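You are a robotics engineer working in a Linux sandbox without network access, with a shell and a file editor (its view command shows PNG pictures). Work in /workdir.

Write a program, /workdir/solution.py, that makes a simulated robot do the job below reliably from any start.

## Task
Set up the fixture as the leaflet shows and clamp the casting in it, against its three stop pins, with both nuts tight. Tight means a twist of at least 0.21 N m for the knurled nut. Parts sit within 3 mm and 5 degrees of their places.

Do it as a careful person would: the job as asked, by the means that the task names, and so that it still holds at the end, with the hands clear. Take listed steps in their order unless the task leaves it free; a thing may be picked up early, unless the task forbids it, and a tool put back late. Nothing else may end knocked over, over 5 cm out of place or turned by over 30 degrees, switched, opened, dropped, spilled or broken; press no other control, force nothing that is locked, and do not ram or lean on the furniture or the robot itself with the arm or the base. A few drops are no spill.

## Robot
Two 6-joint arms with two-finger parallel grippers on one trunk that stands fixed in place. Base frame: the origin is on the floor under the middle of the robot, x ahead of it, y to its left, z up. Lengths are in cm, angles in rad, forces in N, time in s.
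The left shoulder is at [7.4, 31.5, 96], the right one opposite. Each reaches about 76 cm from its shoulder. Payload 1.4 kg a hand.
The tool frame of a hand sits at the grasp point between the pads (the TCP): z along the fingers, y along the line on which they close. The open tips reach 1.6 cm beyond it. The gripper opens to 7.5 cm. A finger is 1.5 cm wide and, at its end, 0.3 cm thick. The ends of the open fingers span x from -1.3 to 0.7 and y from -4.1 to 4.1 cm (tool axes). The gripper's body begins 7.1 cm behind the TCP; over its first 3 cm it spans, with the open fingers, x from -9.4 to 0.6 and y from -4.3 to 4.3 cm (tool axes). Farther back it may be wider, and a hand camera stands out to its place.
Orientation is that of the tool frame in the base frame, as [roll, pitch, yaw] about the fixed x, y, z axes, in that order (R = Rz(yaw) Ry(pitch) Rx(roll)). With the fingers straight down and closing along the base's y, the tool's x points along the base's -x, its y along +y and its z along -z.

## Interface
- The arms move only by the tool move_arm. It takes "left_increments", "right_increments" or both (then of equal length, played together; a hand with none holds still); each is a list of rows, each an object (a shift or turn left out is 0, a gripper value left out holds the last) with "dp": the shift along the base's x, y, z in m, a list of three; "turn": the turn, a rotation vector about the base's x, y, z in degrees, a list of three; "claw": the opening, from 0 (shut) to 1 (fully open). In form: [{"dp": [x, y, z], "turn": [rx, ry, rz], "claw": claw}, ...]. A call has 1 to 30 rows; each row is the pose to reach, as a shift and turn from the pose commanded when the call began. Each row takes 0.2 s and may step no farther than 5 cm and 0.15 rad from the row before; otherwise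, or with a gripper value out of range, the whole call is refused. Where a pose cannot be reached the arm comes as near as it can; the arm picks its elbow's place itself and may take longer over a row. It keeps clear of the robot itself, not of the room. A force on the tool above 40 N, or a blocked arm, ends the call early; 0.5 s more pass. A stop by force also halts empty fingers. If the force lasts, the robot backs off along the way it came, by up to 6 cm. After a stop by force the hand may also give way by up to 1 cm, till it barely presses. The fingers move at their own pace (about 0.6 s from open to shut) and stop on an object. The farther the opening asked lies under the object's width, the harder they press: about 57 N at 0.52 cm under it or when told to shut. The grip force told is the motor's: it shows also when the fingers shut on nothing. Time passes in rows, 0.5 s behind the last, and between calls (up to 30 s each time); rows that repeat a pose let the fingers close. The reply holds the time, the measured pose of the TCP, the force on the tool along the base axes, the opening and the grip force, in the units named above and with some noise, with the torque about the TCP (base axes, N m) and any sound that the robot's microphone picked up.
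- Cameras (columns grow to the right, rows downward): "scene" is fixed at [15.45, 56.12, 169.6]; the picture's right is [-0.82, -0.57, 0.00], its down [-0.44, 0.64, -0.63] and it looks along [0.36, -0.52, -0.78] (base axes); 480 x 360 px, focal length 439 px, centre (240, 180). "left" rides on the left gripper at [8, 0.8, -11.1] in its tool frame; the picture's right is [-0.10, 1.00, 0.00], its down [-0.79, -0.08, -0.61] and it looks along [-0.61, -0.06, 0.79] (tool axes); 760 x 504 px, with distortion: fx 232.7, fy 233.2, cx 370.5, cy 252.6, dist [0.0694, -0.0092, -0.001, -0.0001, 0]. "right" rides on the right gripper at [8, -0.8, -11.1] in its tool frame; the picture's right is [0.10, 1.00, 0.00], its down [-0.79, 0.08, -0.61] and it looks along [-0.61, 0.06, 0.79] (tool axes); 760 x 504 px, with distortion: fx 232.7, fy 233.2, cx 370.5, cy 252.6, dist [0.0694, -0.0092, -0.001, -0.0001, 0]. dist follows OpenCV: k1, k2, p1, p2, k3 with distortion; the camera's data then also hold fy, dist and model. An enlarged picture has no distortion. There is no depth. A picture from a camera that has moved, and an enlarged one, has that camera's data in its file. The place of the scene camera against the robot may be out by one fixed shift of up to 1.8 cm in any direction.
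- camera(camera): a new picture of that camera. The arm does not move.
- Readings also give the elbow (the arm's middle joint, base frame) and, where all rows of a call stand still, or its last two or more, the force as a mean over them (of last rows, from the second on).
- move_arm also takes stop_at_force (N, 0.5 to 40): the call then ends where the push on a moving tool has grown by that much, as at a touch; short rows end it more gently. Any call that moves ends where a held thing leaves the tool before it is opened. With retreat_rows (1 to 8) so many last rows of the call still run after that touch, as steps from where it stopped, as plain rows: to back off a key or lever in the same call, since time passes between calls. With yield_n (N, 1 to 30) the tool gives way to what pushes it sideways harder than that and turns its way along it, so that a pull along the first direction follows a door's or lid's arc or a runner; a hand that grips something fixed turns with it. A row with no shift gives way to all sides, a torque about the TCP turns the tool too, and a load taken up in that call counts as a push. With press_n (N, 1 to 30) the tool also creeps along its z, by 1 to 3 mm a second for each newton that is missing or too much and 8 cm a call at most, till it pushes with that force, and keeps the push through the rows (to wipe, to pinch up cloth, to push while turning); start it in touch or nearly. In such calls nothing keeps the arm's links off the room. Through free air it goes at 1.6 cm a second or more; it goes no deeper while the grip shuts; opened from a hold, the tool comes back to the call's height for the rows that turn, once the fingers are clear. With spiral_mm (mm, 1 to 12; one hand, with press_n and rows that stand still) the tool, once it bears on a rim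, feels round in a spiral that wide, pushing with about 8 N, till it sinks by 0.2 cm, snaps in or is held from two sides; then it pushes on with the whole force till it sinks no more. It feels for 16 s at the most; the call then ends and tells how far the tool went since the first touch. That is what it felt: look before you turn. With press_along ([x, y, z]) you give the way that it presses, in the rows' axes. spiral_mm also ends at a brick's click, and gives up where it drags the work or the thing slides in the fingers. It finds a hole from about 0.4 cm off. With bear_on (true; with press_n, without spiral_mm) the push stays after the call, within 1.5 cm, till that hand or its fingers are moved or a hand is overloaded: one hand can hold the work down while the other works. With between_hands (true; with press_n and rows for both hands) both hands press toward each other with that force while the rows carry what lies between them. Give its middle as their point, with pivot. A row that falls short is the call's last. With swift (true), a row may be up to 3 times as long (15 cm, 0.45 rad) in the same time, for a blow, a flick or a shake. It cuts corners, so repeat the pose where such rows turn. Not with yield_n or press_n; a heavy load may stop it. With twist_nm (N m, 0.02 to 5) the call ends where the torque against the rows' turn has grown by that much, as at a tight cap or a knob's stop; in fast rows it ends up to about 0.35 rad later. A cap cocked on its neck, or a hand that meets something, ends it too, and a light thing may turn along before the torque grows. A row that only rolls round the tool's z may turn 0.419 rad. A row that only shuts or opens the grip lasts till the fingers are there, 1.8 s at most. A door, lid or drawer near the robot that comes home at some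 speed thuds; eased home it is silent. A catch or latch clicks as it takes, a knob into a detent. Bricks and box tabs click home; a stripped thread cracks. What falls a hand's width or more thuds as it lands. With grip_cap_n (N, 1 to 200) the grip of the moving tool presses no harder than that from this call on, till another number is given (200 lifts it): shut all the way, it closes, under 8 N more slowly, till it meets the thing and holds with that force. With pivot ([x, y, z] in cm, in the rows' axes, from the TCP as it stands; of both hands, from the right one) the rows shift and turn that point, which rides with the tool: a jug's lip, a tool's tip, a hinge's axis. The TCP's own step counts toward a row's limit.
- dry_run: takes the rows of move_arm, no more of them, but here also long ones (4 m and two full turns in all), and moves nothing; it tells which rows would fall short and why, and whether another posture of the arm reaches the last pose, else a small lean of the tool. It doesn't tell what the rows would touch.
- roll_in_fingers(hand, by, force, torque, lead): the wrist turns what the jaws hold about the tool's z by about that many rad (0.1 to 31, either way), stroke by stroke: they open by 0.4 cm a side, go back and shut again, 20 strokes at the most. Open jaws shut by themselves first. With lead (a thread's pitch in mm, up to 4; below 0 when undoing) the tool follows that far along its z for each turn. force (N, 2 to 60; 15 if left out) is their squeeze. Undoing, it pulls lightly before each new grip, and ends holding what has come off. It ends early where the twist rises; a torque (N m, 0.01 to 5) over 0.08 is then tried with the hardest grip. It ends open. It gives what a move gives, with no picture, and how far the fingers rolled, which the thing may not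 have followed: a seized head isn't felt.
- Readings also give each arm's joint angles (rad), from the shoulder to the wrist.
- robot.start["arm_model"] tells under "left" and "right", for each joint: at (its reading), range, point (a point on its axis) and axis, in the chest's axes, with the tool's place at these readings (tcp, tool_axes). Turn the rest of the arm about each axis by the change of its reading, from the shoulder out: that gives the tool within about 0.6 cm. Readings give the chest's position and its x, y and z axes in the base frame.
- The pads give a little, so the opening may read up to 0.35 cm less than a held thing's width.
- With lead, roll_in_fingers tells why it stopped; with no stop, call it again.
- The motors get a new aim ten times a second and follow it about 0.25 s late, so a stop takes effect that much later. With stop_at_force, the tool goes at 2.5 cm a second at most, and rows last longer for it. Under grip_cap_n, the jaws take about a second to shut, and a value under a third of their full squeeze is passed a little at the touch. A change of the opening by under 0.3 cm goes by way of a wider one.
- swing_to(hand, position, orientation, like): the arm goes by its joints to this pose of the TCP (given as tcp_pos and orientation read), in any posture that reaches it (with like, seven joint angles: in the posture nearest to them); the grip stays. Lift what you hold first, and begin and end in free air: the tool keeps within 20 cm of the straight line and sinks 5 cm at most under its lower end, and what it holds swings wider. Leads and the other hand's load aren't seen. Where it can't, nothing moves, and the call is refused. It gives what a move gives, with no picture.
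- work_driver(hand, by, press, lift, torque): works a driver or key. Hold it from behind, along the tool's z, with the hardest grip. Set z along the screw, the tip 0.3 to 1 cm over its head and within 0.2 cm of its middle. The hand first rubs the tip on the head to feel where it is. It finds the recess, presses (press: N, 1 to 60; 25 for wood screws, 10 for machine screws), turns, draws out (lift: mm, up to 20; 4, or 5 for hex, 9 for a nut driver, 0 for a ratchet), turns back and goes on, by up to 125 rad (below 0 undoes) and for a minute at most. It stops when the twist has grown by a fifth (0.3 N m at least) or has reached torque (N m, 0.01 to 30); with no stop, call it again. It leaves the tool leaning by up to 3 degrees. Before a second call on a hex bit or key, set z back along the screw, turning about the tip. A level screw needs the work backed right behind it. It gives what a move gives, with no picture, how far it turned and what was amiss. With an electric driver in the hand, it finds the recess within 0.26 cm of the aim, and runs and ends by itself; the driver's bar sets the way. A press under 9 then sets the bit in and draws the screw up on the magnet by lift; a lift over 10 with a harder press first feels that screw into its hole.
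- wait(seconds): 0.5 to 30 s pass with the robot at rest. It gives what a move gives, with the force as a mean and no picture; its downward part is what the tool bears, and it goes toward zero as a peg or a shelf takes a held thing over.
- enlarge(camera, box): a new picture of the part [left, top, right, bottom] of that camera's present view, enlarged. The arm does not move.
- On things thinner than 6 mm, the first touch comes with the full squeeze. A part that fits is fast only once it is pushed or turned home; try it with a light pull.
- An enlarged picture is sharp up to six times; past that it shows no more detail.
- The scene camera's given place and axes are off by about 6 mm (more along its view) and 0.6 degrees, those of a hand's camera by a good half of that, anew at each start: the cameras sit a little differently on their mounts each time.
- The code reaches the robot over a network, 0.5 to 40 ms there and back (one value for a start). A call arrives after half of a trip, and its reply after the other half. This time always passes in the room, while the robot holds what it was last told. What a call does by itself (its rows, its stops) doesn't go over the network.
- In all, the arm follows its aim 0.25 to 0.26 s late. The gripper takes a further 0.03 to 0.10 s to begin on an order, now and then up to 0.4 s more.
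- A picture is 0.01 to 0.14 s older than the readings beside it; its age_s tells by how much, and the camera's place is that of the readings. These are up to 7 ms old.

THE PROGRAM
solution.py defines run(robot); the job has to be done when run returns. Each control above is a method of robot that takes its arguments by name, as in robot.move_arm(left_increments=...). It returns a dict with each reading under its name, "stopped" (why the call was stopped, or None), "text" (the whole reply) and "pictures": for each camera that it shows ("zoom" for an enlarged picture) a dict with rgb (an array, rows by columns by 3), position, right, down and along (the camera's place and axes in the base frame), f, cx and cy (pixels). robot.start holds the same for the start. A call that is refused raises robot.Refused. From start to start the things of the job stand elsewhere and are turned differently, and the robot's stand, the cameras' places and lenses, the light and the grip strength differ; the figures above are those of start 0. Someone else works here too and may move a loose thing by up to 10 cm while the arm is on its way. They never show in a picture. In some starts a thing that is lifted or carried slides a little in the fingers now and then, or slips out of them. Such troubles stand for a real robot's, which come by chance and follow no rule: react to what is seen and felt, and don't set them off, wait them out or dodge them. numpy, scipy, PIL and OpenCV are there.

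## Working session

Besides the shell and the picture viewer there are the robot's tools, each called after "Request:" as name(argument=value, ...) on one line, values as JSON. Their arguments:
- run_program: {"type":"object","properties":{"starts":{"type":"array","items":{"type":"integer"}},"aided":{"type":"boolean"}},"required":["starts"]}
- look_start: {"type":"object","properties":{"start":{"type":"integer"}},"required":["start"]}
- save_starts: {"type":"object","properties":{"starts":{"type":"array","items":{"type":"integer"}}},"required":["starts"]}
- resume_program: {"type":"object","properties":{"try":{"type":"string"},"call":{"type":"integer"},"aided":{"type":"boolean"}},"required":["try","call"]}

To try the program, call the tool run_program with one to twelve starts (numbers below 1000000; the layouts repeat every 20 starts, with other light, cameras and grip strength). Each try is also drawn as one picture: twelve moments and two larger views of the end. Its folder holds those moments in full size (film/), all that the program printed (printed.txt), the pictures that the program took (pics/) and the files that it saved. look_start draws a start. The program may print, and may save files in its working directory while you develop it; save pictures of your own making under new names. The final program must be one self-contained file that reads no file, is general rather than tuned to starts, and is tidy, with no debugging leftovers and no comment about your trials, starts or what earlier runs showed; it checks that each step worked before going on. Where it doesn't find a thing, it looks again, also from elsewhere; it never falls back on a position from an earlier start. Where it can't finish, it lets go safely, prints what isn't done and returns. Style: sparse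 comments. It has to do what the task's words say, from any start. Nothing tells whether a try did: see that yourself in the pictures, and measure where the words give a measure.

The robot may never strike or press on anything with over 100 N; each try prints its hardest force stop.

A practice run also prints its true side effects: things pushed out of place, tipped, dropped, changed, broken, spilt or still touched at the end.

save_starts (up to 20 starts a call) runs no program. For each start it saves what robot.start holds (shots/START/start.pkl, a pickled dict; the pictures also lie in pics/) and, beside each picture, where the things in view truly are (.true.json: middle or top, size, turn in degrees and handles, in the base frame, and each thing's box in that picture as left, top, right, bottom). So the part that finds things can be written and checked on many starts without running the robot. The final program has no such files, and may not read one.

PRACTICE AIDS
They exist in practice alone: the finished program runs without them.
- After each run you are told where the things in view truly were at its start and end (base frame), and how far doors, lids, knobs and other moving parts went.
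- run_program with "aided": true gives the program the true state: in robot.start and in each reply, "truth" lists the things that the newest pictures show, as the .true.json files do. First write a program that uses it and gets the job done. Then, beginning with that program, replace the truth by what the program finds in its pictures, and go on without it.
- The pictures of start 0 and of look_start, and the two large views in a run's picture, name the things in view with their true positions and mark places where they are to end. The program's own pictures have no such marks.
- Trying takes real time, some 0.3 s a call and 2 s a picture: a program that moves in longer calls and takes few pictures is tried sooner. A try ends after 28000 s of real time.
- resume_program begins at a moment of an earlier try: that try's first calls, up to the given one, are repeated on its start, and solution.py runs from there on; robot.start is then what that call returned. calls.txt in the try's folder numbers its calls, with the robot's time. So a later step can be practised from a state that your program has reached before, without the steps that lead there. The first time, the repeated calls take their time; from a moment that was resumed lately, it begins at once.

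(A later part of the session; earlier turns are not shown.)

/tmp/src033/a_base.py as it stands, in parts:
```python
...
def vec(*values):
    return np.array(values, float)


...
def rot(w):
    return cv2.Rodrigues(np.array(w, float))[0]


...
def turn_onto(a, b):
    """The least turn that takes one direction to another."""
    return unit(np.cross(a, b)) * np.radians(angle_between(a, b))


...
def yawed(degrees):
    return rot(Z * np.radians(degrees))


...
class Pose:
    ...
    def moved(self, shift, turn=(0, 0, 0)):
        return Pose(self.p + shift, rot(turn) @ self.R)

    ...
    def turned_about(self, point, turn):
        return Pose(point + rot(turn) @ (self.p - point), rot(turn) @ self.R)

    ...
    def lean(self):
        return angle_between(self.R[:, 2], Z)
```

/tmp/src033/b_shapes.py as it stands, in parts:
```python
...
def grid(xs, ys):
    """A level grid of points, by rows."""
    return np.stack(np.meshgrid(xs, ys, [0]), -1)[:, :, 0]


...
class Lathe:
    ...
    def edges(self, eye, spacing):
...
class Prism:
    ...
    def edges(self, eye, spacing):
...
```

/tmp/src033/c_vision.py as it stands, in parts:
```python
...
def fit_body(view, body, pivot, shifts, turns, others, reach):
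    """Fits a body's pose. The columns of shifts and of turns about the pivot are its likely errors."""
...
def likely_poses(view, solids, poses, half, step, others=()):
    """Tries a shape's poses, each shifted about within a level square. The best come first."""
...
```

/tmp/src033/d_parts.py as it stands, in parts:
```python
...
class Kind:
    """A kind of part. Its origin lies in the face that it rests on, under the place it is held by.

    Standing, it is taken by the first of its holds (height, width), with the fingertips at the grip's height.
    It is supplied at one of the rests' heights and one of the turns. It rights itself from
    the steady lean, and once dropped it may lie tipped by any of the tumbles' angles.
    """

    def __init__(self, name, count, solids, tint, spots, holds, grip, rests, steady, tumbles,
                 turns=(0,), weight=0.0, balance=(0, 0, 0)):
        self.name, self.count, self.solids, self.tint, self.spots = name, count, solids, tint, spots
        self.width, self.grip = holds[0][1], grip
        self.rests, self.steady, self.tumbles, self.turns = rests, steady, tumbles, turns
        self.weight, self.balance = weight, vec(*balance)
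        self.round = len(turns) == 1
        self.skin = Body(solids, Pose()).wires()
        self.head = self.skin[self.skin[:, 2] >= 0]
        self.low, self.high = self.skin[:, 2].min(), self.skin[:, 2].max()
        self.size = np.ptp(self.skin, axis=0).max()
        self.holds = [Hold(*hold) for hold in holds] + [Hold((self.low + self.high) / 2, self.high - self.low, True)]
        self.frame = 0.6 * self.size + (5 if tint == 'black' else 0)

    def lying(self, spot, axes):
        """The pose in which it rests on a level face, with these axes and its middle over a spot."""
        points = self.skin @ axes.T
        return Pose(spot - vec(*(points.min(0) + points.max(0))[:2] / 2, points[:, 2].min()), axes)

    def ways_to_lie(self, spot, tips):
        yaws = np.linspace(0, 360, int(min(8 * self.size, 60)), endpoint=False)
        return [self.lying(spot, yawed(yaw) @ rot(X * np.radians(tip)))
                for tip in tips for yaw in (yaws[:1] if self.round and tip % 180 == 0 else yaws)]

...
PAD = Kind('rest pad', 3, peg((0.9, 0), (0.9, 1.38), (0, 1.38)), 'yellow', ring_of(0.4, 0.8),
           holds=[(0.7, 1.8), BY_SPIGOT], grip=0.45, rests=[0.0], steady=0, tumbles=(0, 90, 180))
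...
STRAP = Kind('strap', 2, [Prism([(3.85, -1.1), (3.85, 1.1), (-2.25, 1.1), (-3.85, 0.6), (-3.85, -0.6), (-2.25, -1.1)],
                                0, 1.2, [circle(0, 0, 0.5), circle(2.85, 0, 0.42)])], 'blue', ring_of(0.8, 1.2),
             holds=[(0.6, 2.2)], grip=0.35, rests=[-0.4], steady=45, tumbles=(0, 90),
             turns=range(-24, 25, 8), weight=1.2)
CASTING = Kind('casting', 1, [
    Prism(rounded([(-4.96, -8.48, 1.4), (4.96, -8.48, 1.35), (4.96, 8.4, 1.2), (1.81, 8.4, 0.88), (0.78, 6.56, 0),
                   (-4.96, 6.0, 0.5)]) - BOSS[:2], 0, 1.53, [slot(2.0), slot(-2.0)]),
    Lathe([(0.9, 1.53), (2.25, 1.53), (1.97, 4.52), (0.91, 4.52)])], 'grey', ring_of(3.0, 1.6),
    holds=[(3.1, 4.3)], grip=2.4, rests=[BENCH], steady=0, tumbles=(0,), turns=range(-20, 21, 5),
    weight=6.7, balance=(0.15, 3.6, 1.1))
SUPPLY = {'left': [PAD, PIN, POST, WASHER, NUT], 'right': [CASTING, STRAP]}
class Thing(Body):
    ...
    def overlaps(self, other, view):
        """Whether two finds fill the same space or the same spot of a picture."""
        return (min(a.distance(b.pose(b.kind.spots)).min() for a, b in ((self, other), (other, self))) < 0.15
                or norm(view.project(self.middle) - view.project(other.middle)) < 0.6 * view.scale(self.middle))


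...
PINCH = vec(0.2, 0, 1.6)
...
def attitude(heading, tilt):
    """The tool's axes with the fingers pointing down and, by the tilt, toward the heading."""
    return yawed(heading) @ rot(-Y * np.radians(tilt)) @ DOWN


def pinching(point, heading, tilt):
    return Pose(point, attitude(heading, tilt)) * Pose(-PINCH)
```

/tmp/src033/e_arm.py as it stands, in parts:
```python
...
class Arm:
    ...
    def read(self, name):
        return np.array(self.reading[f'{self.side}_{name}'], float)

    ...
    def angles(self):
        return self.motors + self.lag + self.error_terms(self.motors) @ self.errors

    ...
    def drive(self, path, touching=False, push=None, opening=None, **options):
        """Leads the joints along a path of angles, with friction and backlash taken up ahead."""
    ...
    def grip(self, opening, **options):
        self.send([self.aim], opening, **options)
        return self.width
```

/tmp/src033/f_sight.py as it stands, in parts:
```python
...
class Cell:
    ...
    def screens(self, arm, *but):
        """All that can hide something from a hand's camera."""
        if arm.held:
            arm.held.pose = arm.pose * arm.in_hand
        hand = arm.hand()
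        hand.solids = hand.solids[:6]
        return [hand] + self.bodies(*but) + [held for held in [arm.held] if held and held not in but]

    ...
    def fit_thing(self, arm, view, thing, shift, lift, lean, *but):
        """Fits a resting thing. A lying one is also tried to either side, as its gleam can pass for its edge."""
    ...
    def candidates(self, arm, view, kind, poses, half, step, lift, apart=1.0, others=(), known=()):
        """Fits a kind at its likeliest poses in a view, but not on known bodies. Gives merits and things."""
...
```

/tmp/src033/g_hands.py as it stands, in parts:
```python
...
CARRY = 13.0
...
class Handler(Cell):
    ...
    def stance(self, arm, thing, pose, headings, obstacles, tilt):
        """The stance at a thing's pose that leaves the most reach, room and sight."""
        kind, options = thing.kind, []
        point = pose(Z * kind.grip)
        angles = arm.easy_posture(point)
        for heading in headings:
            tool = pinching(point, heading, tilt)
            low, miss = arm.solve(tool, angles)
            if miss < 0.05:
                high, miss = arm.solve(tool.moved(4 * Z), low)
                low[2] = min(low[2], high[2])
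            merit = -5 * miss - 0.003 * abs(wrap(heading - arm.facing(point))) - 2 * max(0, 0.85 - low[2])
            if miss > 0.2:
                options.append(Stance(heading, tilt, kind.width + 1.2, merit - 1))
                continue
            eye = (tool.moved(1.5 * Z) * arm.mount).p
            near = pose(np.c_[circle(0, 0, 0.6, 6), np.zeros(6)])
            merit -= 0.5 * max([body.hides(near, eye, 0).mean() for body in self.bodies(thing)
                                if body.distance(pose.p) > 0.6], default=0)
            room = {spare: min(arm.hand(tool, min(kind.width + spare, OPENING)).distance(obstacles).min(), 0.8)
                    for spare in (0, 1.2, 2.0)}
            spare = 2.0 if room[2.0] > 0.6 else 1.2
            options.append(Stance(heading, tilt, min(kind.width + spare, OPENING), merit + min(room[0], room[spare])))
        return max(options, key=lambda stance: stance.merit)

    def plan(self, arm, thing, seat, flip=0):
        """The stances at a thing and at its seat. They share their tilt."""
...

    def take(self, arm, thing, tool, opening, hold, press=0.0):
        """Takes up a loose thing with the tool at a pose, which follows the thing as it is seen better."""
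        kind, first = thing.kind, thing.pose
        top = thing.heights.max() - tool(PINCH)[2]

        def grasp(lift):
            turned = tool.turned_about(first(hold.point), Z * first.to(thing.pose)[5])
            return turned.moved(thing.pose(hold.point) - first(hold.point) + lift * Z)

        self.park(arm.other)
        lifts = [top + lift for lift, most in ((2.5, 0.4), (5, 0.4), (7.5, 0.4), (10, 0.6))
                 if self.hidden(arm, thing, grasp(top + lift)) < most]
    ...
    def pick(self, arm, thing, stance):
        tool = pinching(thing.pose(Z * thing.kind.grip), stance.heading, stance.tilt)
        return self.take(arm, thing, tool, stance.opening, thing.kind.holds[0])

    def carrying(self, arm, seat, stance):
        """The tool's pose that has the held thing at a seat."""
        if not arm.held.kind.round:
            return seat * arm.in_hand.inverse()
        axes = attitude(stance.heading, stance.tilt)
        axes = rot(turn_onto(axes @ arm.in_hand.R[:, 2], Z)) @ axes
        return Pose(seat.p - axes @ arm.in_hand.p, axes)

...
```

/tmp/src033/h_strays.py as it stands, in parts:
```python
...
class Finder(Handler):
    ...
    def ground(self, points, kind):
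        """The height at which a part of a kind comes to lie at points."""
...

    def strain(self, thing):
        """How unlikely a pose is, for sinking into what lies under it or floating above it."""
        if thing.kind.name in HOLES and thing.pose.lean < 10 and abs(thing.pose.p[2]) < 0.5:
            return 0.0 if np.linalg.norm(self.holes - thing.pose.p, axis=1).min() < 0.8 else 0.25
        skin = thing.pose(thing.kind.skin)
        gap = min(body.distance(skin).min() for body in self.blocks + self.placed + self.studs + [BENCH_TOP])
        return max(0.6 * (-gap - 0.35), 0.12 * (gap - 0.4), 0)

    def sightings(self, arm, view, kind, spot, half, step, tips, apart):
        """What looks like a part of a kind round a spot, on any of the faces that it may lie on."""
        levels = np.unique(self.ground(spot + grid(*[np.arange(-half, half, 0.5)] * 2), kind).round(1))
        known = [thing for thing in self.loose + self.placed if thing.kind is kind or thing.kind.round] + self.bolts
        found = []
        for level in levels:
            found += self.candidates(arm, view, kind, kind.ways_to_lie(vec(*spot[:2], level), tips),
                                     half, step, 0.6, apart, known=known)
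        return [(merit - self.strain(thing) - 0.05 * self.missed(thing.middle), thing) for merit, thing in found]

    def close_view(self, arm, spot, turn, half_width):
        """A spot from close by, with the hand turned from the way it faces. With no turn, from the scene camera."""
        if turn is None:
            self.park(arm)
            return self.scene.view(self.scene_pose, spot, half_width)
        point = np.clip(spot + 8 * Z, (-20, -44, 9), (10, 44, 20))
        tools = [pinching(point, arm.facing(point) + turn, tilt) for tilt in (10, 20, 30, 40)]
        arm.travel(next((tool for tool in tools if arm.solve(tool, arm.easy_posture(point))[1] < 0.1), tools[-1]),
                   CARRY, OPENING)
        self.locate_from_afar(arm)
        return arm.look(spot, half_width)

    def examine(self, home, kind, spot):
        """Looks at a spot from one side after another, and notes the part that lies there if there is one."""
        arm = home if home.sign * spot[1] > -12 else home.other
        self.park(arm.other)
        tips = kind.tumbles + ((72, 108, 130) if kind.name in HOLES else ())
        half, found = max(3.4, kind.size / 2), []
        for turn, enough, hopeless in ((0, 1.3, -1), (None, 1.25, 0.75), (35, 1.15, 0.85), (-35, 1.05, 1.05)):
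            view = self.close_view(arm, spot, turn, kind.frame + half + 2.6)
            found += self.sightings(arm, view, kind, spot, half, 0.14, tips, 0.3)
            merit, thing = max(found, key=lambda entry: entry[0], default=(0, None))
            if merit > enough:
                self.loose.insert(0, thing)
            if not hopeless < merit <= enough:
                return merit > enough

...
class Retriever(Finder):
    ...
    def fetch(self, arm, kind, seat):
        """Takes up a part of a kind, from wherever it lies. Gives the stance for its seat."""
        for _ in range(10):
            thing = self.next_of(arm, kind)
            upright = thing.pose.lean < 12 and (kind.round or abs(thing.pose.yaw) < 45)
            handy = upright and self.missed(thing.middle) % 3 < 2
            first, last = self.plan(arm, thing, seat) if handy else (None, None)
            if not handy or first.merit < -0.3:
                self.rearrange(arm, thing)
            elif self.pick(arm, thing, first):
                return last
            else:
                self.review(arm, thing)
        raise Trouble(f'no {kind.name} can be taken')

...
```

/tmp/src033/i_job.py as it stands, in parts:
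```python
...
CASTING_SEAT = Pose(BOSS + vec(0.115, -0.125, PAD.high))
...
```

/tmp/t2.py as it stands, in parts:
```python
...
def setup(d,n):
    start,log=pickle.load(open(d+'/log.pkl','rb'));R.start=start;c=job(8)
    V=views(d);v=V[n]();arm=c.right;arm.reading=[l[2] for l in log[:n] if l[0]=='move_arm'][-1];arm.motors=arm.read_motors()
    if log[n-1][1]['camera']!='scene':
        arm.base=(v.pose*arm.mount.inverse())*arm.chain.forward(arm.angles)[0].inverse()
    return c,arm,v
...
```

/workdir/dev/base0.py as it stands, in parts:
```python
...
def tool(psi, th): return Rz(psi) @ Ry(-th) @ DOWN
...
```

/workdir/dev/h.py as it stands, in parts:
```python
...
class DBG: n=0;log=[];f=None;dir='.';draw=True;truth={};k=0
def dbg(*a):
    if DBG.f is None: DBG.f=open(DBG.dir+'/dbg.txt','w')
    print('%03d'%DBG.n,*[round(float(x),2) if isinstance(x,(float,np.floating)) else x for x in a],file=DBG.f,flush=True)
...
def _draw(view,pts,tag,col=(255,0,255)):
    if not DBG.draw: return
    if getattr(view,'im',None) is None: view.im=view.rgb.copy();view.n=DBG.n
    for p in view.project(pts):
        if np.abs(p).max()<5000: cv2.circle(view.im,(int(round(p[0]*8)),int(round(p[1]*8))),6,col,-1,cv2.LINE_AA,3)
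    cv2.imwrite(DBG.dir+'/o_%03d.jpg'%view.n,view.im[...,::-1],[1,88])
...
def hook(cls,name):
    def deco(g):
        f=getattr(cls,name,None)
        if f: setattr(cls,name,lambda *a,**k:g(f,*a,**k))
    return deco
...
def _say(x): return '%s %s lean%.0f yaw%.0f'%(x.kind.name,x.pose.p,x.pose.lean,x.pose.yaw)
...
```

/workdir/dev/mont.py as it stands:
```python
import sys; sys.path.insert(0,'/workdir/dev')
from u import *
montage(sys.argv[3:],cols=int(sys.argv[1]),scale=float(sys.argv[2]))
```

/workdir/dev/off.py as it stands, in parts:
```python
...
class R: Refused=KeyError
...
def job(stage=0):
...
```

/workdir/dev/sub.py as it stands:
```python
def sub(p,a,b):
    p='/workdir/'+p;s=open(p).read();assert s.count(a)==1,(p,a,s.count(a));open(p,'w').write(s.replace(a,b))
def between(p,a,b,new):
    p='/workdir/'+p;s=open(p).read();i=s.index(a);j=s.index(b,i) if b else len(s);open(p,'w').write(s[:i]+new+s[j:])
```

```bash
cd /workdir; cat > /tmp/e.py <<'E'
exec(open('/workdir/dev/sub.py').read())
h='src/h_strays.py';f='src/f_sight.py';j='src/i_job.py';g='src/g_hands.py';d='src/d_parts.py'
sub(d,"""    the steady lean, and once dropped it may lie tipped by any of the tumbles' angles.
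""","""    the steady lean. Once dropped it may lie tipped by one of the tumbles' angles, or be propped
    on something at the slants' yaws, rolls and pitches.
""")
sub(d,"turns=(0,), weight=0.0, balance=(0, 0, 0)):","turns=(0,), slants=((),), weight=0.0, balance=(0, 0, 0)):")
sub(d,"        self.weight, self.balance =","""        self.slants = [yawed(yaw) @ rot(np.radians([*tips, 0])) for yaw, *tips in itertools.product(*slants)]
        self.weight, self.balance =""")
sub(d,"turns=range(-24, 25, 8), weight=1.2)","turns=range(-24, 25, 8), slants=(range(0, 360, 12), (-25, 0, 25), range(-28, 29, 14)), weight=1.2)")
sub(d,"    weight=6.7, balance","    slants=(range(-16, 17, 8), range(-24, 37, 12), range(-24, 25, 12)), weight=6.7, balance")
sub(h,"""        levels = np.unique(self.ground(spot + grid(*[np.arange(-half, half, 0.5)] * 2), kind).round(1))
        known""","""        known""")
sub(h,"""        for level in levels:
            found += self.candidates(arm, view, kind, kind.ways_to_lie(vec(*spot[:2], level), tips),
                                     half, step, 0.6, apart, known=known)
""","""        for floor in self.floors(kind, spot, half):
            found += self.candidates(arm, view, kind, kind.ways_to_lie(floor, tips), half, step, 0.6, apart, known=known)
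""")
sub(h,"    def strain(self",'''    def floors(self, kind, spot, half):
        """A spot at each height at which a part may lie round it."""
        heights = self.ground(spot + grid(*[np.arange(-half, half, 0.5)] * 2), kind)
        return [vec(*spot[:2], height) for height in np.unique(heights.round(1))]

    def strain(self''')
sub(h,"    def close_view(self",'''    def propped(self, arm, view, kind, spot, half):
        """What looks like a long part that has come to rest on other things round a spot."""
        found, size = [], kind.size
        for floor in self.floors(kind, spot, half) if kind.slants else ():
            poses = [kind.lying(floor, axes) for axes in kind.slants]
            for pose in likely_poses(view, kind.solids, poses, half, size / 42)[:5]:
                thing = Thing(kind, pose)
                thing.pose = fit_body(view, thing, thing.middle, size / 10 * np.eye(3), 0.15 * np.eye(3),
                                      self.screens(arm), size / 19).pose
                fit = self.fit_thing(arm, view, thing, 0.6, 0.6, 0.06)
                thing.pose = fit.pose
                if not any(thing.overlaps(other, view) for other in self.loose + self.placed if other.kind is kind):
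                    found.append((1.7 * fit.support - self.strain(thing), thing))
        return found

    def close_view(self''')
between(h,"        half, found = max(3.4","            merit, thing = max(found",'''        half, found = max(3.4, 0.55 * kind.size), []
        for turn, enough, hopeless in ((0, 1.3, -1), (None, 1.25, 0.75), (35, 1.15, 0.85), (-35, 1.05, 1.05)):
            if turn is None and kind is CASTING:
                continue
            view = self.close_view(arm, spot, turn, kind.frame + half + 2.6)
            found += self.sightings(arm, view, kind, spot, half, 0.14, tips, 0.3)
            if turn is not None:
                found += self.propped(arm, view, kind, spot, half)
''')
sub(h,"upright = thing.pose.lean < 12 and","upright = thing.pose.lean < (35 if kind is CASTING else 12) and")
sub(d,"""    return Pose(point, attitude(heading, tilt)) * Pose(-PINCH)
""","""    return Pose(point, attitude(heading, tilt)) * Pose(-PINCH)


def upward(pose):
    \"\"\"The side from which a standing part is taken: from above, unless it clearly leans.\"\"\"
    return pose.R[:, 2] if pose.lean > 8 else Z


def gripping(kind, pose, heading, tilt):
    point = pose(Z * kind.grip)
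    return pinching(point, heading, tilt).turned_about(point, turn_onto(Z, upward(pose)))
""")
sub(g,"            tool = pinching(point, heading, tilt)\n            low, miss","            tool = gripping(kind, pose, heading, tilt)\n            low, miss")
sub(g,"""        tool = pinching(thing.pose(Z * thing.kind.grip), stance.heading, stance.tilt)
        return self.take(arm, thing, tool, stance.opening, thing.kind.holds[0])""","""        tool = gripping(thing.kind, thing.pose, stance.heading, stance.tilt)
        return self.take(arm, thing, tool, stance.opening, thing.kind.holds[0], upward(thing.pose))""")
sub(g,"opening, hold, press=0.0):","opening, hold, up=Z, press=0.0):")
sub(g,"top = thing.heights.max() - tool(PINCH)[2]","top = ((first(kind.skin) - tool(PINCH)) @ up).max()")
sub(g,"first(hold.point) + lift * Z)","first(hold.point) + lift * up)")
E
python3 /tmp/e.py;  awk 'length>120{print FILENAME":"FNR": "$0}' src/*.py; cat > /tmp/t3.py <<'E'
__name__='x';exec(open('/tmp/t2.py').read())
for d,n,spot in [('033_start8',338,vec(-5.5,-14.25,0)),('033_start8',348,vec(-6.25,-10.5,0)),('033_start8',343,vec(-3.6,-27.7,0)),('033_start7',329,vec(-3.25,-3.75,0))]:
    c,arm,v=setup('/workdir/runs/'+d,n);t0=time.time();r=sorted(c.propped(arm,v,CASTING,spot,.55*CASTING.size),key=lambda e:-e[0])
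    print(n,time.time()-t0,*['\n  %.2f %s'%(m,_say(t)) for m,t in r[:2]])
    if r[0][0]>1:
        c.loose.append(r[0][1]);print([vars(s) for s in c.plan(arm,r[0][1],CASTING_SEAT.moved(vec(-.65,.7,0)))])
c=job(9);print(len(STRAP.slants),len(CASTING.slants),len(PAD.slants))
t0=time.time();r=c.propped(arm,v,STRAP,vec(-3,-3,0),4.2);print(time.time()-t0,[round(m,2) for m,t in r])
E
python3 /tmp/t3.py
```

```text
src/h_strays.py:61:             found += self.candidates(arm, view, kind, kind.ways_to_lie(floor, tips), half, step, 0.6, apart, known=known)
338 11.229076147079468 
  1.45 casting [ -2.12 -18.86  -0.51] lean26 yaw0 
  1.45 casting [ -2.12 -18.86  -0.51] lean26 yaw0
[{'heading': 0.4201140202044371, 'tilt': 17, 'opening': 6.3, 'merit': np.float64(0.7670291460982965)}, {'heading': 0.0, 'tilt': 17, 'opening': 6.3, 'merit': np.float64(0.7160032330777366)}]
348 12.10628867149353 
  1.43 casting [ -2.14 -18.91  -0.46] lean26 yaw0 
  1.43 casting [ -2.14 -18.91  -0.46] lean26 yaw0
[{'heading': 0.3193967188520048, 'tilt': 17, 'opening': 6.3, 'merit': np.float64(0.7662039755813571)}, {'heading': 0.0, 'tilt': 17, 'opening': 6.3, 'merit': np.float64(0.7139899239783085)}]
343 3.2862799167633057 
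  0.48 casting [  3.43 -29.89   1.04] lean29 yaw-6 
  0.40 casting [  1.76 -30.38   2.32] lean28 yaw-9
329 11.83561086654663 
  1.48 casting [-2.36 -4.86  1.41] lean0 yaw-8 
  1.47 casting [-2.36 -4.86  1.41] lean0 yaw-8
[{'heading': -7.90541553002231, 'tilt': 38, 'opening': 5.5, 'merit': np.float64(0.6375572197138365)}, {'heading': 0.0, 'tilt': 38, 'opening': 6.3, 'merit': np.float64(0.66321115448965)}]
450 150 0
12.613049745559692 [0.0, 0.0, 0.0, np.float64(-0.09), np.float64(-0.03), np.float64(-0.11), np.float64(-0.2), 0.0, np.float64(-0.21), np.float64(-0.08)]
```

```bash
cd /workdir; cat > /tmp/e.py <<'E'
exec(open('/workdir/dev/sub.py').read())
sub('src/h_strays.py',"""            found += self.candidates(arm, view, kind, kind.ways_to_lie(floor, tips), half, step, 0.6, apart, known=known)
""","""            poses = kind.ways_to_lie(floor, tips)
            found += self.candidates(arm, view, kind, poses, half, step, 0.6, apart, known=known)
""")
E
python3 /tmp/e.py
cat >> dev/h.py <<'E'
@hook(Finder,'propped')
def _(f,c,arm,view,kind,spot,*a):
    t=time.time();r=f(c,arm,view,kind,spot,*a);b=sorted(r,key=lambda e:-e[0])[:3]
    if b: dbg(' propped',spot,time.time()-t,'; '.join('m%.2f %s'%(m,_say(x)) for m,x in b))
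    for m,x in b[:1]: _draw(view,x.pose(x.edges(view.pose.p,.15)[0]),'',(0,255,255))
    return r
E
cat > dev/x13.py <<'E'
DBG.dropped=[];DBG.rng=None
@hook(Handler,'bring')
def _(f,c,arm,seat,stance,lift):
    key=(arm.held.kind.name,tuple(seat.p));odd=c.robot.start['left_tcp_pos'][0]>25
    shares={CASTING:[.45,.7] if odd else [.6,.8],STRAP:[.6 if odd else .45]}.get(arm.held.kind,[])[DBG.dropped.count(key):]
    if shares:
        DBG.dropped.append(key)
        route=arm.route(c.carrying(arm,seat.moved(lift*Z),stance),CARRY)
        arm.drive(route[:int(len(route)*shares[0])+1])
        dbg('DROP',arm.held.kind.name,(arm.pose*arm.in_hand).p)
        arm.grip(arm.width+1);arm.grip(0)
    return f(c,arm,seat,stance,lift)
class Enough(BaseException): pass
@hook(Job,'persist')
def _(f,c,name,*a):
    if 'washer' in name: return False
    try: return f(c,name,*a)
    except Enough: return False
@hook(Finder,'examine')
def _(f,c,*a):
    if time.time()-DBG.t0>1900: raise Enough
    return f(c,*a)
E
dev/mk.sh dev/h.py dev/x13.py; python3 dev/replay.py runs/033_start8 2>&1 | tail -3
```

```text
casting: the casting has slipped in the fingers.
replay ends at 355 enlarge
```

Request:
run_program(starts=[11,10])

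```text
start 11: the program ran to its end; ended at 945 s after 493 calls; force stops 0; side effects: none; picture: runs/034_start11/film.png
truly, at the start (base frame, cm): rest pad middle [53.3, 31.7, 76.0], turned -90.0 degrees; rest pad middle [53.3, 22.7, 76.0], turned -90.0 degrees; rest pad middle [58.7, 27.2, 76.0], turned -90.0 degrees; stop pin middle [58.7, 31.7, 77.3], turned -90.0 degrees; stop pin middle [58.8, 18.3, 77.3], turned -90.0 degrees; stop pin middle [53.3, 18.3, 77.3], turned -90.0 degrees; heel post middle [53.3, 27.2, 77.1], turned -90.0 degrees; heel post middle [58.7, 22.8, 77.1], turned -90.0 degrees; master casting middle [49.6, -23.1, 76.3], turned -90.0 degrees; strap clamp middle [55.8, -36.8, 76.2], turned -94.0 degrees; thick washer middle [53.4, 39.5, 76.1], turned -90.0 degrees; strap clamp middle [56.8, -43.6, 76.2], turned -81.0 degrees; thick washer middle [58.6, 39.5, 76.1], turned -90.0 degrees; knurled nut middle [40.4, 18.0, 74.9], turned -92.0 degrees; knurled nut middle [44.6, 22.9, 74.9], turned -99.0 degrees
truly, at the end (base frame, cm): rest pad middle [52.0, -6.0, 76.0], turned -128.0 degrees; rest pad middle [55.9, 3.5, 76.0], turned -79.0 degrees; rest pad middle [48.1, 3.5, 76.0], turned -103.0 degrees; stop pin middle [50.0, -9.4, 77.3], turned -124.0 degrees; stop pin middle [57.9, 7.2, 77.3], turned -79.0 degrees; stop pin middle [57.9, -5.5, 77.3], turned -124.0 degrees; heel post middle [61.8, 3.5, 77.1], turned -97.0 degrees; heel post middle [42.2, 3.5, 77.1], turned -101.0 degrees; master casting middle [52.2, -0.2, 79.7], turned -90.0 degrees; strap clamp middle [59.0, 3.5, 79.6], turned -90.0 degrees; thick washer middle [53.4, 39.5, 76.1], turned -90.0 degrees; strap clamp middle [45.0, 3.5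, 79.6], turned 90.0 degrees; thick washer middle [58.6, 39.5, 76.1], turned -90.0 degrees; knurled nut middle [40.4, 18.0, 74.9], turned -92.0 degrees; knurled nut middle [44.6, 22.9, 74.9], turned -99.0 degrees
casting: the casting has slipped in the fingers.
casting: the casting has slipped in the fingers.
far strap: the strap has slipped in the fingers.
near strap: the strap has slipped in the fingers.
Not done: far washer, near washer, far knurled nut, near knurled nut.

start 10: the program ran to its end; ended at 1303 s after 523 calls; force stops 0; side effects: none; picture: runs/034_start10/film.png
truly, at the start (base frame, cm): rest pad middle [53.3, 31.7, 76.0], turned -90.0 degrees; rest pad middle [53.3, 22.7, 76.0], turned -90.0 degrees; rest pad middle [58.7, 27.2, 76.0], turned -90.0 degrees; stop pin middle [58.7, 31.7, 77.3], turned -90.0 degrees; stop pin middle [58.8, 18.3, 77.3], turned -90.0 degrees; stop pin middle [53.3, 18.3, 77.3], turned -90.0 degrees; heel post middle [53.3, 27.2, 77.1], turned -90.0 degrees; heel post middle [58.7, 22.8, 77.1], turned -90.0 degrees; master casting middle [50.6, -24.4, 76.3], turned -100.0 degrees; strap clamp middle [55.4, -36.5, 76.2], turned -89.0 degrees; thick washer middle [53.4, 39.5, 76.1], turned -90.0 degrees; strap clamp middle [56.4, -44.1, 76.2], turned -90.0 degrees; thick washer middle [58.6, 39.5, 76.1], turned -90.0 degrees; knurled nut middle [44.5, 29.7, 74.9], turned -67.0 degrees; knurled nut middle [42.2, 23.3, 74.9], turned -109.0 degrees
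truly, at the end (base frame, cm): rest pad middle [52.0, -6.0, 76.0], turned -129.0 degrees; rest pad middle [55.9, 3.5, 76.0], turned -79.0 degrees; rest pad middle [48.1, 3.5, 76.0], turned -104.0 degrees; stop pin middle [50.0, -9.3, 77.3], turned -146.0 degrees; stop pin middle [57.8, 7.2, 77.3], turned -118.0 degrees; stop pin middle [57.8, -5.5, 77.3], turned -124.0 degrees; heel post middle [61.8, 3.5, 77.1], turned -96.0 degrees; heel post middle [42.2, 3.5, 77.1], turned -101.0 degrees; master casting middle [52.0, -12.0, 78.6], turned -90.0 degrees; strap clamp middle [55.4, -36.5, 76.2], turned -89.0 degrees; thick washer middle [53.4, 39.5, 76.1], turned -90.0 degrees; strap clamp middle [56.4, -44.1, 76.2], turned -90.0 degrees; thick washer middle [58.6, 39.5, 76.1], turned -90.0 degrees; knurled nut middle [44.5, 29.7, 74.9], turned -67.0 degrees; knurled nut middle [42.2, 23.3, 74.9], turned -109.0 degrees
casting: the casting has slipped in the fingers.
casting: no casting can be taken.
Not done: casting, far strap, near strap, far washer, near washer, far knurled nut, near knurled nut.
```

```bash
cd /workdir; for s in 11 10; do echo == $s; sed -n '/STEP casting/,$p' runs/034_start$s/dbg.txt | grep -E "STEP|WITHDRAW|HUNT|EXAMINE|MOVE|STOPPED|TEXT|DROP|NOVEL|INSPECT|again|PLAN|grip 0"  | cut -c1-200 | head -75; done
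```

```text
== 11
252 STEP casting 419.4 641.92
256 PLAN casting [ -2.39 -28.09  -1.95] [-0.54 -4.38  1.38] h-0 t23 o6.3 m0.79 h0 t23 o6.3 m0.71 0.88
258  again casting True 0.81* 0.48 0.43 [ 0.31 -0.04 -0.12  0.16  0.14 -0.09]
260  again casting True 0.74* [ 0.05  0.05 -0.04  0.01 -0.18  0.16]
262   grip 0 4.01 50.9 [ 0.07 -0.01 -0.00 -0.06 -0.17  0.10]
264 DROP casting [ -0.60 -21.20   9.50]
265 TEXT right hand out of reach, approached as far as the arm can: row 1 (row 1: the arm can't take that pose from this posture; short by 0.0 cm and 0.087 rad)
268 WITHDRAW the casting has slipped in the fingers 446.4 674.64
270 HUNT casting
275 NOVEL 11.92 [254, 255, 256] [ -7.00 -10.75   0.60] [ -2.40 -25.64  -0.05] [ 0.50 -9.25  0.60] [  5.25 -17.25  -1.40] [ -2.00 -32.50  -1.40] [ 18.50 -11.50  -1.40]
278 EXAMINE casting [ -7.00 -10.75   0.60] True casting [ -3.60 -19.68  -0.57] lean25 yaw-5
278 PLAN casting [ -3.60 -19.68  -0.57] [-0.54 -4.38  1.38] h-5 t23 o6.3 m0.75 h0 t23 o6.3 m0.71 0.46
280  again casting True 0.79* 0.36 0.45 [ 0.11 -0.18 -0.14 -0.37 -0.08 -0.09]
282  again casting True 0.71* [-0.01  0.01  0.01  0.13  0.04 -0.08]
285   grip 0 3.99 51.0 [-0.01 -0.00  0.01 -0.04 -0.04  0.11]
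287 DROP casting [-0.38 -9.64  9.46]
288 TEXT right hand out of reach, approached as far as the arm can: row 1 (row 1: the arm can't take that pose from this posture; short by 0.0 cm and 0.105 rad)
291 WITHDRAW the casting has slipped in the fingers 499.5 754.03
293 HUNT casting
298 NOVEL 9.86 [254, 255, 256] [-3.25 -3.00  0.60] [ -2.40 -25.64  -0.05] [ 1.50 -0.50  0.60] [ 1.75 -9.50  0.60] [ -8.50 -18.75  -1.40] [ -8.75 -25.25  -1.40]
301 EXAMINE casting [-3.25 -3.00  0.60] True casting [  1.69 -10.57   2.48] lean30 yaw25
301 PLAN casting [  1.69 -10.57   2.48] [-0.54 -4.38  1.38] h25 t44 o5.5 m-3.39 h0 t44 o6.3 m0.64 1.06
301 MOVE right casting [  1.69 -10.57   2.48] lean30 yaw25 2.59 grasp 0.59 h25 t25 l0 o6.3 at3.1 len0 -> [ -8.00 -30.00  -2.00] h0 t55 l0 => lean 0 dir 0 yaw 0
303  again casting True 0.75* 0.50 0.50 [ 0.01  0.06  0.01 -0.24 -0.14 -0.10]
305  again casting True 0.79* [-0.06 -0.11  0.08 -0.28 -0.13 -0.50]
309   grip 0 4.01 50.9 [-0.01 -0.08 -0.24 -0.10 -0.10  0.03]
323 EXAMINE casting [ -8.14 -32.48  -0.18] True casting [ -7.73 -34.82  -2.08] lean1 yaw0
323 PLAN casting [ -7.73 -34.82  -2.08] [-0.54 -4.38  1.38] h0 t23 o6.3 m0.78 h0 t23 o6.3 m0.71 0.39
325  again casting True 0.81* 0.37 0.48 [-0.06  0.10  0.07  0.09  0.27  0.31]
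327  again casting True 0.74* [-0.00 -0.11 -0.01 -0.24 -0.12 -0.18]
330   grip 0 4.02 50.7 [ 0.01 -0.02  0.00 -0.08 -0.06 -0.02]
349 INSPECT casting 0.81* 0.80 0.26 [ 0.08 -0.07  0.03  0.23 -0.30  0.04]
349 STEP far strap 628.7 940.95
353 PLAN strap [  3.74 -36.74  -0.43] [ 6.90  3.50  2.97] h-4 t41 o3.4 m-53.17 h0 t41 o3.4 m0.63 2.06
353 PLAN strap [  3.74 -36.74  -0.43] [-9.00 -6.00  0.00] h-4 t17 o4.2 m0.79 h-50 t17 o4.2 m0.55 1.28
356  again strap True 0.82* 0.47 0.51 [ 0.11  0.01 -0.29 -0.36 -0.45  0.20]
358  again strap True 0.83* [-0.01 -0.07  0.02 -0.04  0.15 -0.04]
360   grip 0 2.17 50.8 [-0.02 -0.02 -0.03 -0.10  0.04 -0.02]
369 PLAN strap [-9.14 -5.85 -0.14] [ 6.90  3.50  2.97] h-50 t38 o4.2 m0.78 h0 t38 o3.4 m0.63 1.63
372  again strap True 0.87* 0.53 0.49 [ 0.05 -0.18  0.19 -0.47 -0.27  0.06]
374  again strap True 0.88* [ 0.09 -0.10 -0.04 -0.51  0.42  0.14]
376   grip 0 2.16 50.9 [ 0.07 -0.12  0.05 -0.34 -0.18 -0.10]
378 DROP strap [ 2.09 -0.62 11.53]
380 WITHDRAW the strap has slipped in the fingers 695.1 1002.69
382 HUNT strap
387 NOVEL 13.86 [351, 352, 353] [ 0.25 -0.50  3.51] [  3.75 -36.74   0.17] [  3.75 -33.50  -1.40] [-18.00 -49.50  -1.40] [-17.50 -14.75  -1.40] [-18.00 -26.75  -1.40]
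390 EXAMINE strap [ 0.25 -0.50  3.51] True strap [ 1.74 -0.50  2.82] lean0 yaw-17
390 PLAN strap [ 1.74 -0.50  2.82] [ 6.90  3.50  2.97] h-17 t35 o3.4 m0.28 h0 t35 o3.4 m0.59 0.89
393  again strap True 0.82* 0.54 0.49 [ 0.21  0.04 -0.05 -0.09  0.16  0.53]
395  again strap True 0.76* [-0.04 -0.02  0.01 -0.17  0.19 -0.05]
398   grip 0 2.18 51.1 [-0.00 -0.00  0.02 -0.03 -0.02 -0.00]
419 INSPECT strap 0.92* 0.91 0.33 [ 0.14 -0.00 -0.07  1.38 -0.04  0.08]
419 STEP near strap 780.6 1112.06
424 PLAN strap [  4.76 -43.58  -0.43] [-6.90  3.50  2.97] h-172 t8 o3.4 m-87.38 h0 t8 o4.2 m0.61 1.73
424 PLAN strap [  4.76 -43.58  -0.43] [-9.00 -6.00  0.00] h8 t29 o4.2 m0.73 h110 t29 o3.4 m0.57 1.19
426  again strap True 0.81* 0.56 0.49 [ 0.08 -0.19 -0.29 -0.12 -0.63  0.63]
428  again strap True 0.79* [ 0.06  0.05  0.00 -0.48  0.41 -0.06]
432   grip 0 2.18 50.9 [ 0.08 -0.02  0.04 -0.04 -0.23 -0.05]
442 PLAN strap [-8.76 -6.22 -0.05] [-6.90  3.50  2.97] h-70 t20 o4.2 m0.72 h0 t20 o4.2 m0.61 1.33
445  again strap True 0.79* 0.55 0.56 [-0.04 -0.40 -0.10 -0.00 -0.59  0.14]
447  again strap True 0.74* [ 0.00  0.01 -0.00 -0.13  0.04  0.15]
450   grip 0 2.16 51.2 [-0.01 -0.07  0.13 -0.12  0.13 -0.18]
452 DROP strap [-7.74  0.16 10.76]
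454 WITHDRAW the strap has slipped in the fingers 852.0 1179.78
457 HUNT strap
462 NOVEL 13.19 [422, 423, 424] [-13.50   0.75  -1.40] [  4.76 -43.58   0.17] [  4.50 -41.75  -1.40] [-18.00 -14.25  -1.40]
465 EXAMINE strap [-13.50   0.75  -1.40] True strap [-11.00   0.16   0.08] lean1 yaw165
465 PLAN strap [-11.00   0.16   0.08] [-6.90  3.50  2.97] h-15 t44 o3.4 m0.30 h0 t44 o4.2 m0.61 1.29
468  again strap True 0.86* 0.67 0.39 [-0.31 -0.14 -0.27 -0.96  1.08  0.18]
470  again strap True 0.84* [ 0.06 -0.04  0.03  0.44 -0.13 -0.05]
472   grip 0 2.16 51.2 [ 0.01 -0.07 -0.03 -0.19  0.03  0.01]
491 INSPECT strap 0.86* 0.34 0.37 [-0.03  0.03 -0.05 -0.28  0.30  0.07]
491 WITHDRAW None 936.4 1303.49
== 10
301 STEP casting 478.8 725.94
305 PLAN casting [ -2.25 -29.13  -2.03] [-0.54 -4.38  1.38] h-9 t20 o6.3 m0.77 h0 t20 o6.3 m0.71 0.58
307  again casting True 0.80* 0.47 0.36 [-0.14 -0.11 -0.13 -0.24 -0.67 -0.06]
309  again casting True 0.74* [-0.04  0.07 -0.05  0.03  0.05 -0.00]
313   grip 0 4.0 56.9 [ 0.01  0.02  0.01  0.09 -0.02 -0.09]
315 DROP casting [  0.48 -14.65   9.55]
317 WITHDRAW the casting has slipped in the fingers 506.2 758.68
319 HUNT casting
324 NOVEL 10.55 [303, 304, 305] [ 2.50 -4.00  0.60] [ -1.85 -26.72  -0.12] [  2.00 -10.00   0.60] [ -4.75 -14.75  -1.40] [ -7.25 -20.50  -1.40] [ -8.25 -26.25  -1.40]
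327 EXAMINE casting [ 2.50 -4.00  0.60] True casting [ 9.37 -8.38  3.02] lean32 yaw19
327 PLAN casting [ 9.37 -8.38  3.02] [-0.54 -4.38  1.38] h19 t44 o5.5 m-10.97 h0 t44 o6.3 m0.64 0.92
327 MOVE right casting [ 9.37 -8.38  3.02] lean32 yaw19 1.76 grasp 0.38 h19 t33 l0 o6.3 at3.1 len0 -> [ -8.00 -30.00  -2.00] h0 t55 l0 => lean 8 dir 0 yaw -0
329  again casting False  [ 0.00  0.00  0.00  0.00  0.00  0.00]
335 EXAMINE casting [ 9.84 -6.11  5.08] False 
335 HUNT casting
341 NOVEL 19.01 [303, 304, 305] [ 2.50 -4.00  0.60] [ -1.85 -26.72  -0.12] [ 2.25 -9.75  0.60] [ -4.75 -14.75  -1.40] [ -7.25 -20.50  -1.40] [  7.00 -24.00  -1.40]
344 EXAMINE casting [ 2.50 -4.00  0.60] True casting [ 9.32 -8.35  3.08] lean32 yaw20
344 PLAN casting [ 9.32 -8.35  3.08] [-0.54 -4.38  1.38] h20 t44 o5.5 m-10.81 h0 t44 o6.3 m0.64 0.89
344 MOVE right casting [ 9.32 -8.35  3.08] lean32 yaw20 1.94 grasp 0.22 h20 t33 l0 o6.3 at3.1 len0 -> [ -8.00 -30.00  -2.00] h0 t55 l0 => lean 8 dir 0 yaw -0
346  again casting False  [ 0.00  0.00  0.00  0.00  0.00  0.00]
352 EXAMINE casting [ 9.76 -6.09  5.15] False 
352 HUNT casting
358 NOVEL 16.67 [303, 304, 305] [ 2.50 -4.00  0.60] [ -1.85 -26.72  -0.12] [ 3.50 -9.75  0.60] [ -4.75 -14.75  -1.40] [ -7.25 -20.50  -1.40] [  7.00 -24.00  -1.40]
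361 EXAMINE casting [ 2.50 -4.00  0.60] True casting [ 9.34 -8.32  3.07] lean32 yaw16
361 MOVE right casting [ 9.34 -8.32  3.07] lean32 yaw16 2.0 grasp 0.11 h16 t33 l0 o6.3 at3.1 len0 -> [ -8.00 -30.00  -2.00] h0 t55 l0 => lean 9 dir 0 yaw -0
363  again casting False  [ 0.00  0.00  0.00  0.00  0.00  0.00]
369 EXAMINE casting [ 9.91 -6.01  5.05] False 
369 HUNT casting
375 NOVEL 17.02 [303, 304, 305] [ 2.50 -4.00  0.60] [ -1.85 -26.72  -0.12] [ 2.50 -9.75  0.60] [ -4.75 -14.75  -1.40] [ -7.25 -20.50  -1.40] [  7.00 -23.75  -1.40]
378 EXAMINE casting [ 2.50 -4.00  0.60] True casting [ 9.55 -8.29  2.90] lean32 yaw6
378 PLAN casting [ 9.55 -8.29  2.90] [-0.54 -4.38  1.38] h6 t44 o5.5 m-11.65 h0 t44 o6.3 m0.64 0.93
378 MOVE right casting [ 9.55 -8.29  2.90] lean32 yaw6 1.72 grasp 0.37 h-9 t37 l0 o6.3 at3.1 len0 -> [ -8.00 -30.00  -2.00] h0 t25 l0 => lean 44 dir -0 yaw -0
380  again casting False 0.37 0.37 0.41 [ 0.00  0.00  0.00  0.00  0.00  0.00]
386 EXAMINE casting [10.44 -5.93  4.70] False 
386 HUNT casting
392 NOVEL 17.07 [303, 304, 305] [ 2.25 -4.25  0.60] [ -1.85 -26.72  -0.12] [ 2.25 -9.75  0.60] [ -4.75 -14.75  -1.40] [ -7.25 -20.50  -1.40] [  7.00 -24.00  -1.40]
395 EXAMINE casting [ 2.25 -4.25  0.60] True casting [ 7.69 -8.35  4.23] lean31 yaw23
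395 PLAN casting [ 7.69 -8.35  4.23] [-0.54 -4.38  1.38] h23 t44 o5.5 m-8.58 h0 t44 o6.3 m0.64 1.1
395 MOVE right casting [ 7.69 -8.35  4.23] lean31 yaw23 2.11 grasp -0.09 h23 t29 l0 o6.3 at3.1 len0 -> [ -8.00 -30.00  -2.00] h0 t55 l0 => lean 2 dir 0 yaw -0
397  again casting False  [ 0.00  0.00  0.00  0.00  0.00  0.00]
403 EXAMINE casting [ 8.00 -6.12  6.37] False 
403 HUNT casting
409 NOVEL 19.79 [303, 304, 305] [ 2.50 -4.00  0.60] [ -1.85 -26.72  -0.12] [ 2.25 -9.75  0.60] [ -4.75 -14.75  -1.40] [ -7.25 -20.50  -1.40] [  7.00 -24.00  -1.40]
412 EXAMINE casting [ 2.50 -4.00  0.60] True casting [ 9.40 -8.35  3.01] lean32 yaw18
412 MOVE right casting [ 9.40 -8.35  3.01] lean32 yaw18 1.98 grasp -0.20 h18 t33 l0 o6.3 at3.1 len0 -> [ -8.00 -30.00  -2.00] h0 t55 l0 => lean 8 dir 0 yaw -0
414  again casting False  [ 0.00  0.00  0.00  0.00  0.00  0.00]
420 EXAMINE casting [ 9.90 -6.06  5.04] False 
420 HUNT casting
426 NOVEL 22.52 [303, 304, 305] [ 2.50 -4.00  0.60] [ -1.85 -26.72  -0.12] [ 2.25 -9.75  0.60] [ -4.75 -14.75  -1.40] [ -7.25 -20.50  -1.40] [  7.00 -23.75  -1.40]
429 EXAMINE casting [ 2.50 -4.00  0.60] True casting [10.07 -8.30  2.62] lean32 yaw6
429 MOVE right casting [10.07 -8.30  2.62] lean32 yaw6 2.07 grasp 0.22 h-9 t40 l0 o6.3 at3.1 len0 -> [ -8.00 -30.00  -2.00] h0 t25 l0 => lean 48 dir -0 yaw -0
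431  again casting True 0.43* 0.38 0.40 [ 1.49  0.98  0.04 -0.14 -0.41 -1.41]
433  again casting False 0.36 [ 0.00  0.00  0.00  0.00  0.00  0.00]
439 EXAMINE casting [12.49 -4.97  4.46] False 
439 HUNT casting
445 NOVEL 22.09 [303, 304, 305] [ 2.50 -4.00  0.60] [ -1.85 -26.72  -0.12] [ 3.50 -9.75  0.60] [ -4.75 -14.75  -1.40] [ -7.25 -20.50  -1.40] [  7.00 -24.00  -1.40]
448 EXAMINE casting [ 2.50 -4.00  0.60] True casting [ 9.37 -8.29  3.13] lean33 yaw21
448 PLAN casting [ 9.37 -8.29  3.13] [-0.54 -4.38  1.38] h21 t44 o5.5 m-10.97 h0 t44 o6.3 m0.64 0.85
448 MOVE right casting [ 9.37 -8.29  3.13] lean33 yaw21 2.02 grasp -0.38 h21 t33 l0 o6.3 at3.1 len0 -> [ -8.00 -30.00  -2.00] h0 t55 l0 => lean 8 dir 0 yaw 0
450  again casting False  [ 0.00  0.00  0.00  0.00  0.00  0.00]
456 EXAMINE casting [ 9.81 -6.03  5.21] False 
456 HUNT casting
462 NOVEL 19.13 [303, 304, 305] [ 2.50 -4.00  0.60] [ -1.85 -26.72  -0.12] [ 2.25 -9.75  0.60] [ -4.75 -14.75  -1.40] [ -7.25 -20.50  -1.40] [  7.00 -23.75  -1.40]
465 EXAMINE casting [ 2.50 -4.00  0.60] True casting [ 9.49 -8.30  2.98] lean32 yaw6
465 PLAN casting [ 9.49 -8.30  2.98] [-0.54 -4.38  1.38] h6 t44 o5.5 m-11.60 h0 t44 o6.3 m0.64 0.94
465 MOVE right casting [ 9.49 -8.30  2.98] lean32 yaw6 1.87 grasp 0.07 h-9 t40 l0 o6.3 at3.1 len0 -> [ -8.00 -30.00  -2.00] h0 t25 l0 => lean 47 dir -0 yaw -0
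467  again casting True 0.43 0.43 0.44* [ 1.68 -0.04 -0.05  0.24 -0.08 -0.90]
469  again casting True 0.49* [ 0.27  0.15  0.00  0.68  0.25  2.45]
475   grip 0 0.0 41.8 [-0.03 -0.00 -0.08  0.20  0.12 -0.14]
482 EXAMINE casting [12.26 -5.83  4.78] False 
482 HUNT casting
488 NOVEL 17.26 [303, 304, 305] [ 2.50 -4.00  0.60] [ -1.85 -26.72  -0.12] [ 2.25 -9.75  0.60] [-2.25 -5.50  0.60] [ -4.75 -14.75  -1.40] [ -7.25 -20.50  -1.40]
491 EXAMINE casting [ 2.50 -4.00  0.60] True casting [10.96 -8.35  2.11] lean33 yaw10
491 MOVE right casting [10.96 -8.35  2.11] lean33 yaw10 1.82 grasp -0.08 h-5 t37 l0 o6.3 at3.1 len0 -> [ -8.00 -30.00  -2.00] h0 t25 l0 => lean 45 dir -0 yaw -0
493  again casting True 0.41 0.42* 0.33 [ 1.50  0.57  0.09 -0.98  1.21 -3.14]
```

```bash
cd /workdir; d=runs/034_start10; grep -E "^32[5-9]|^33[0-5]" $d/dbg.txt | cut -c1-250; python3 dev/mont.py 2 0.9 $d/o_327.jpg $d/o_333.jpg $d/o_335.jpg runs/034_start11/o_301.jpg || ls $d/o_33*
```

```text
325   travel r [-0.04  0.17 -0.11 -0.34  0.11  0.01] elb 1.12 fr [-0.04  0.40 -0.16  0.05  0.14  0.00] [ 0.14  0.78  0.38  0.30  0.28  0.31]
326  reg r True 0.77/539 [-0.24 -0.01 -0.12 -0.36  0.26 -0.00]
327  sight [ 2.50 -4.00  0.60] 5.55 m0.36 casting [ 7.97  7.26 -1.97] lean1 yaw-121
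327  propped [ 2.50 -4.00  0.60] 9.74 m1.49 casting [ 9.37 -8.38  3.02] lean32 yaw19; m1.48 casting [10.91 -8.37  2.06] lean32 yaw7; m1.21 casting [  8.57 -12.56   3.33] lean32 yaw25
327 EXAMINE casting [ 2.50 -4.00  0.60] True casting [ 9.37 -8.38  3.02] lean32 yaw19
327 PLAN casting [ 9.37 -8.38  3.02] [-0.54 -4.38  1.38] h19 t44 o5.5 m-10.97 h0 t44 o6.3 m0.64 0.92
327 MOVE right casting [ 9.37 -8.38  3.02] lean32 yaw19 1.76 grasp 0.38 h19 t33 l0 o6.3 at3.1 len0 -> [ -8.00 -30.00  -2.00] h0 t55 l0 => lean 8 dir 0 yaw -0
328   travel r [ 0.10  0.04  0.32 -0.87  3.18  0.08] elb 0.7 fr [-0.07  0.23 -0.01  0.05  0.14  0.00] [ 0.15  0.71  0.29  0.30  0.28  0.31]
329  again casting False  [ 0.00  0.00  0.00  0.00  0.00  0.00]
330   travel r [-0.22  0.19  0.31  0.22 -0.31  0.44] elb 0.85 fr [-0.01  0.06  0.12 -0.06  0.08 -0.04] [ 0.20  0.84  0.35  0.35  0.30  0.33]
331  reg r True 0.88/350 [-0.01  0.07 -0.07  0.12  0.08  0.26]
332  sight [ 9.84 -6.11  5.08] 4.96 m0.23 casting [ 8.07  0.98 -1.93] lean0 yaw-126; m0.16 casting [ 6.55 -0.63  0.28] lean1 yaw-127; m0.16 casting [ 8.23  1.23 -2.02] lean1 yaw-120
332  propped [ 9.84 -6.11  5.08] 6.99 m0.67 casting [ 13.81 -13.07   2.01] lean35 yaw-15; m0.62 casting [14.40 -8.80  1.93] lean36 yaw18; m0.55 casting [13.82 -7.70  2.47] lean39 yaw7
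333   travel r [ 0.03  0.01  0.33 -0.81  2.56  1.06] elb 0.72 fr [-0.04 -0.02  0.10 -0.02 -0.02 -0.05] [ 0.22  0.80  0.36  0.38  0.33  0.34]
334  reg r True 0.84/485 [ 0.00 -0.10  0.10 -0.04  0.25 -0.22]
335  sight [ 9.84 -6.11  5.08] 3.57 
335  propped [ 9.84 -6.11  5.08] 5.75 m0.37 casting [ 8.60 -7.37  5.85] lean30 yaw-23
335 EXAMINE casting [ 9.84 -6.11  5.08] False 
335 HUNT casting
runs/034_start10/o_331.jpg
runs/034_start10/o_332.jpg
runs/034_start10/o_334.jpg
runs/034_start10/o_335.jpg
runs/034_start10/o_336.jpg
runs/034_start10/o_338.jpgTraceback (most recent call last):
  File "/workdir/dev/mont.py", line 3, in <module>
    montage(sys.argv[3:],cols=int(sys.argv[1]),scale=float(sys.argv[2]))
    ~~~~~~~^^^^^^^^^^^^^^^^^^^^^^^^^^^^^^^^^^^^^^^^^^^^^^^^^^^^^^^^^^^^^
  File "/workdir/dev/u.py", line 17, in montage
    ims=[Image.open(f).convert('RGB') if isinstance(f,str) else Image.fromarray(f) for f in fs]
         ~~~~~~~~~~^^^
    fp = builtins.open(filename, "rb")
FileNotFoundError: [Errno 2] No such file or directory: 'runs/034_start10/o_333.jpg'
```

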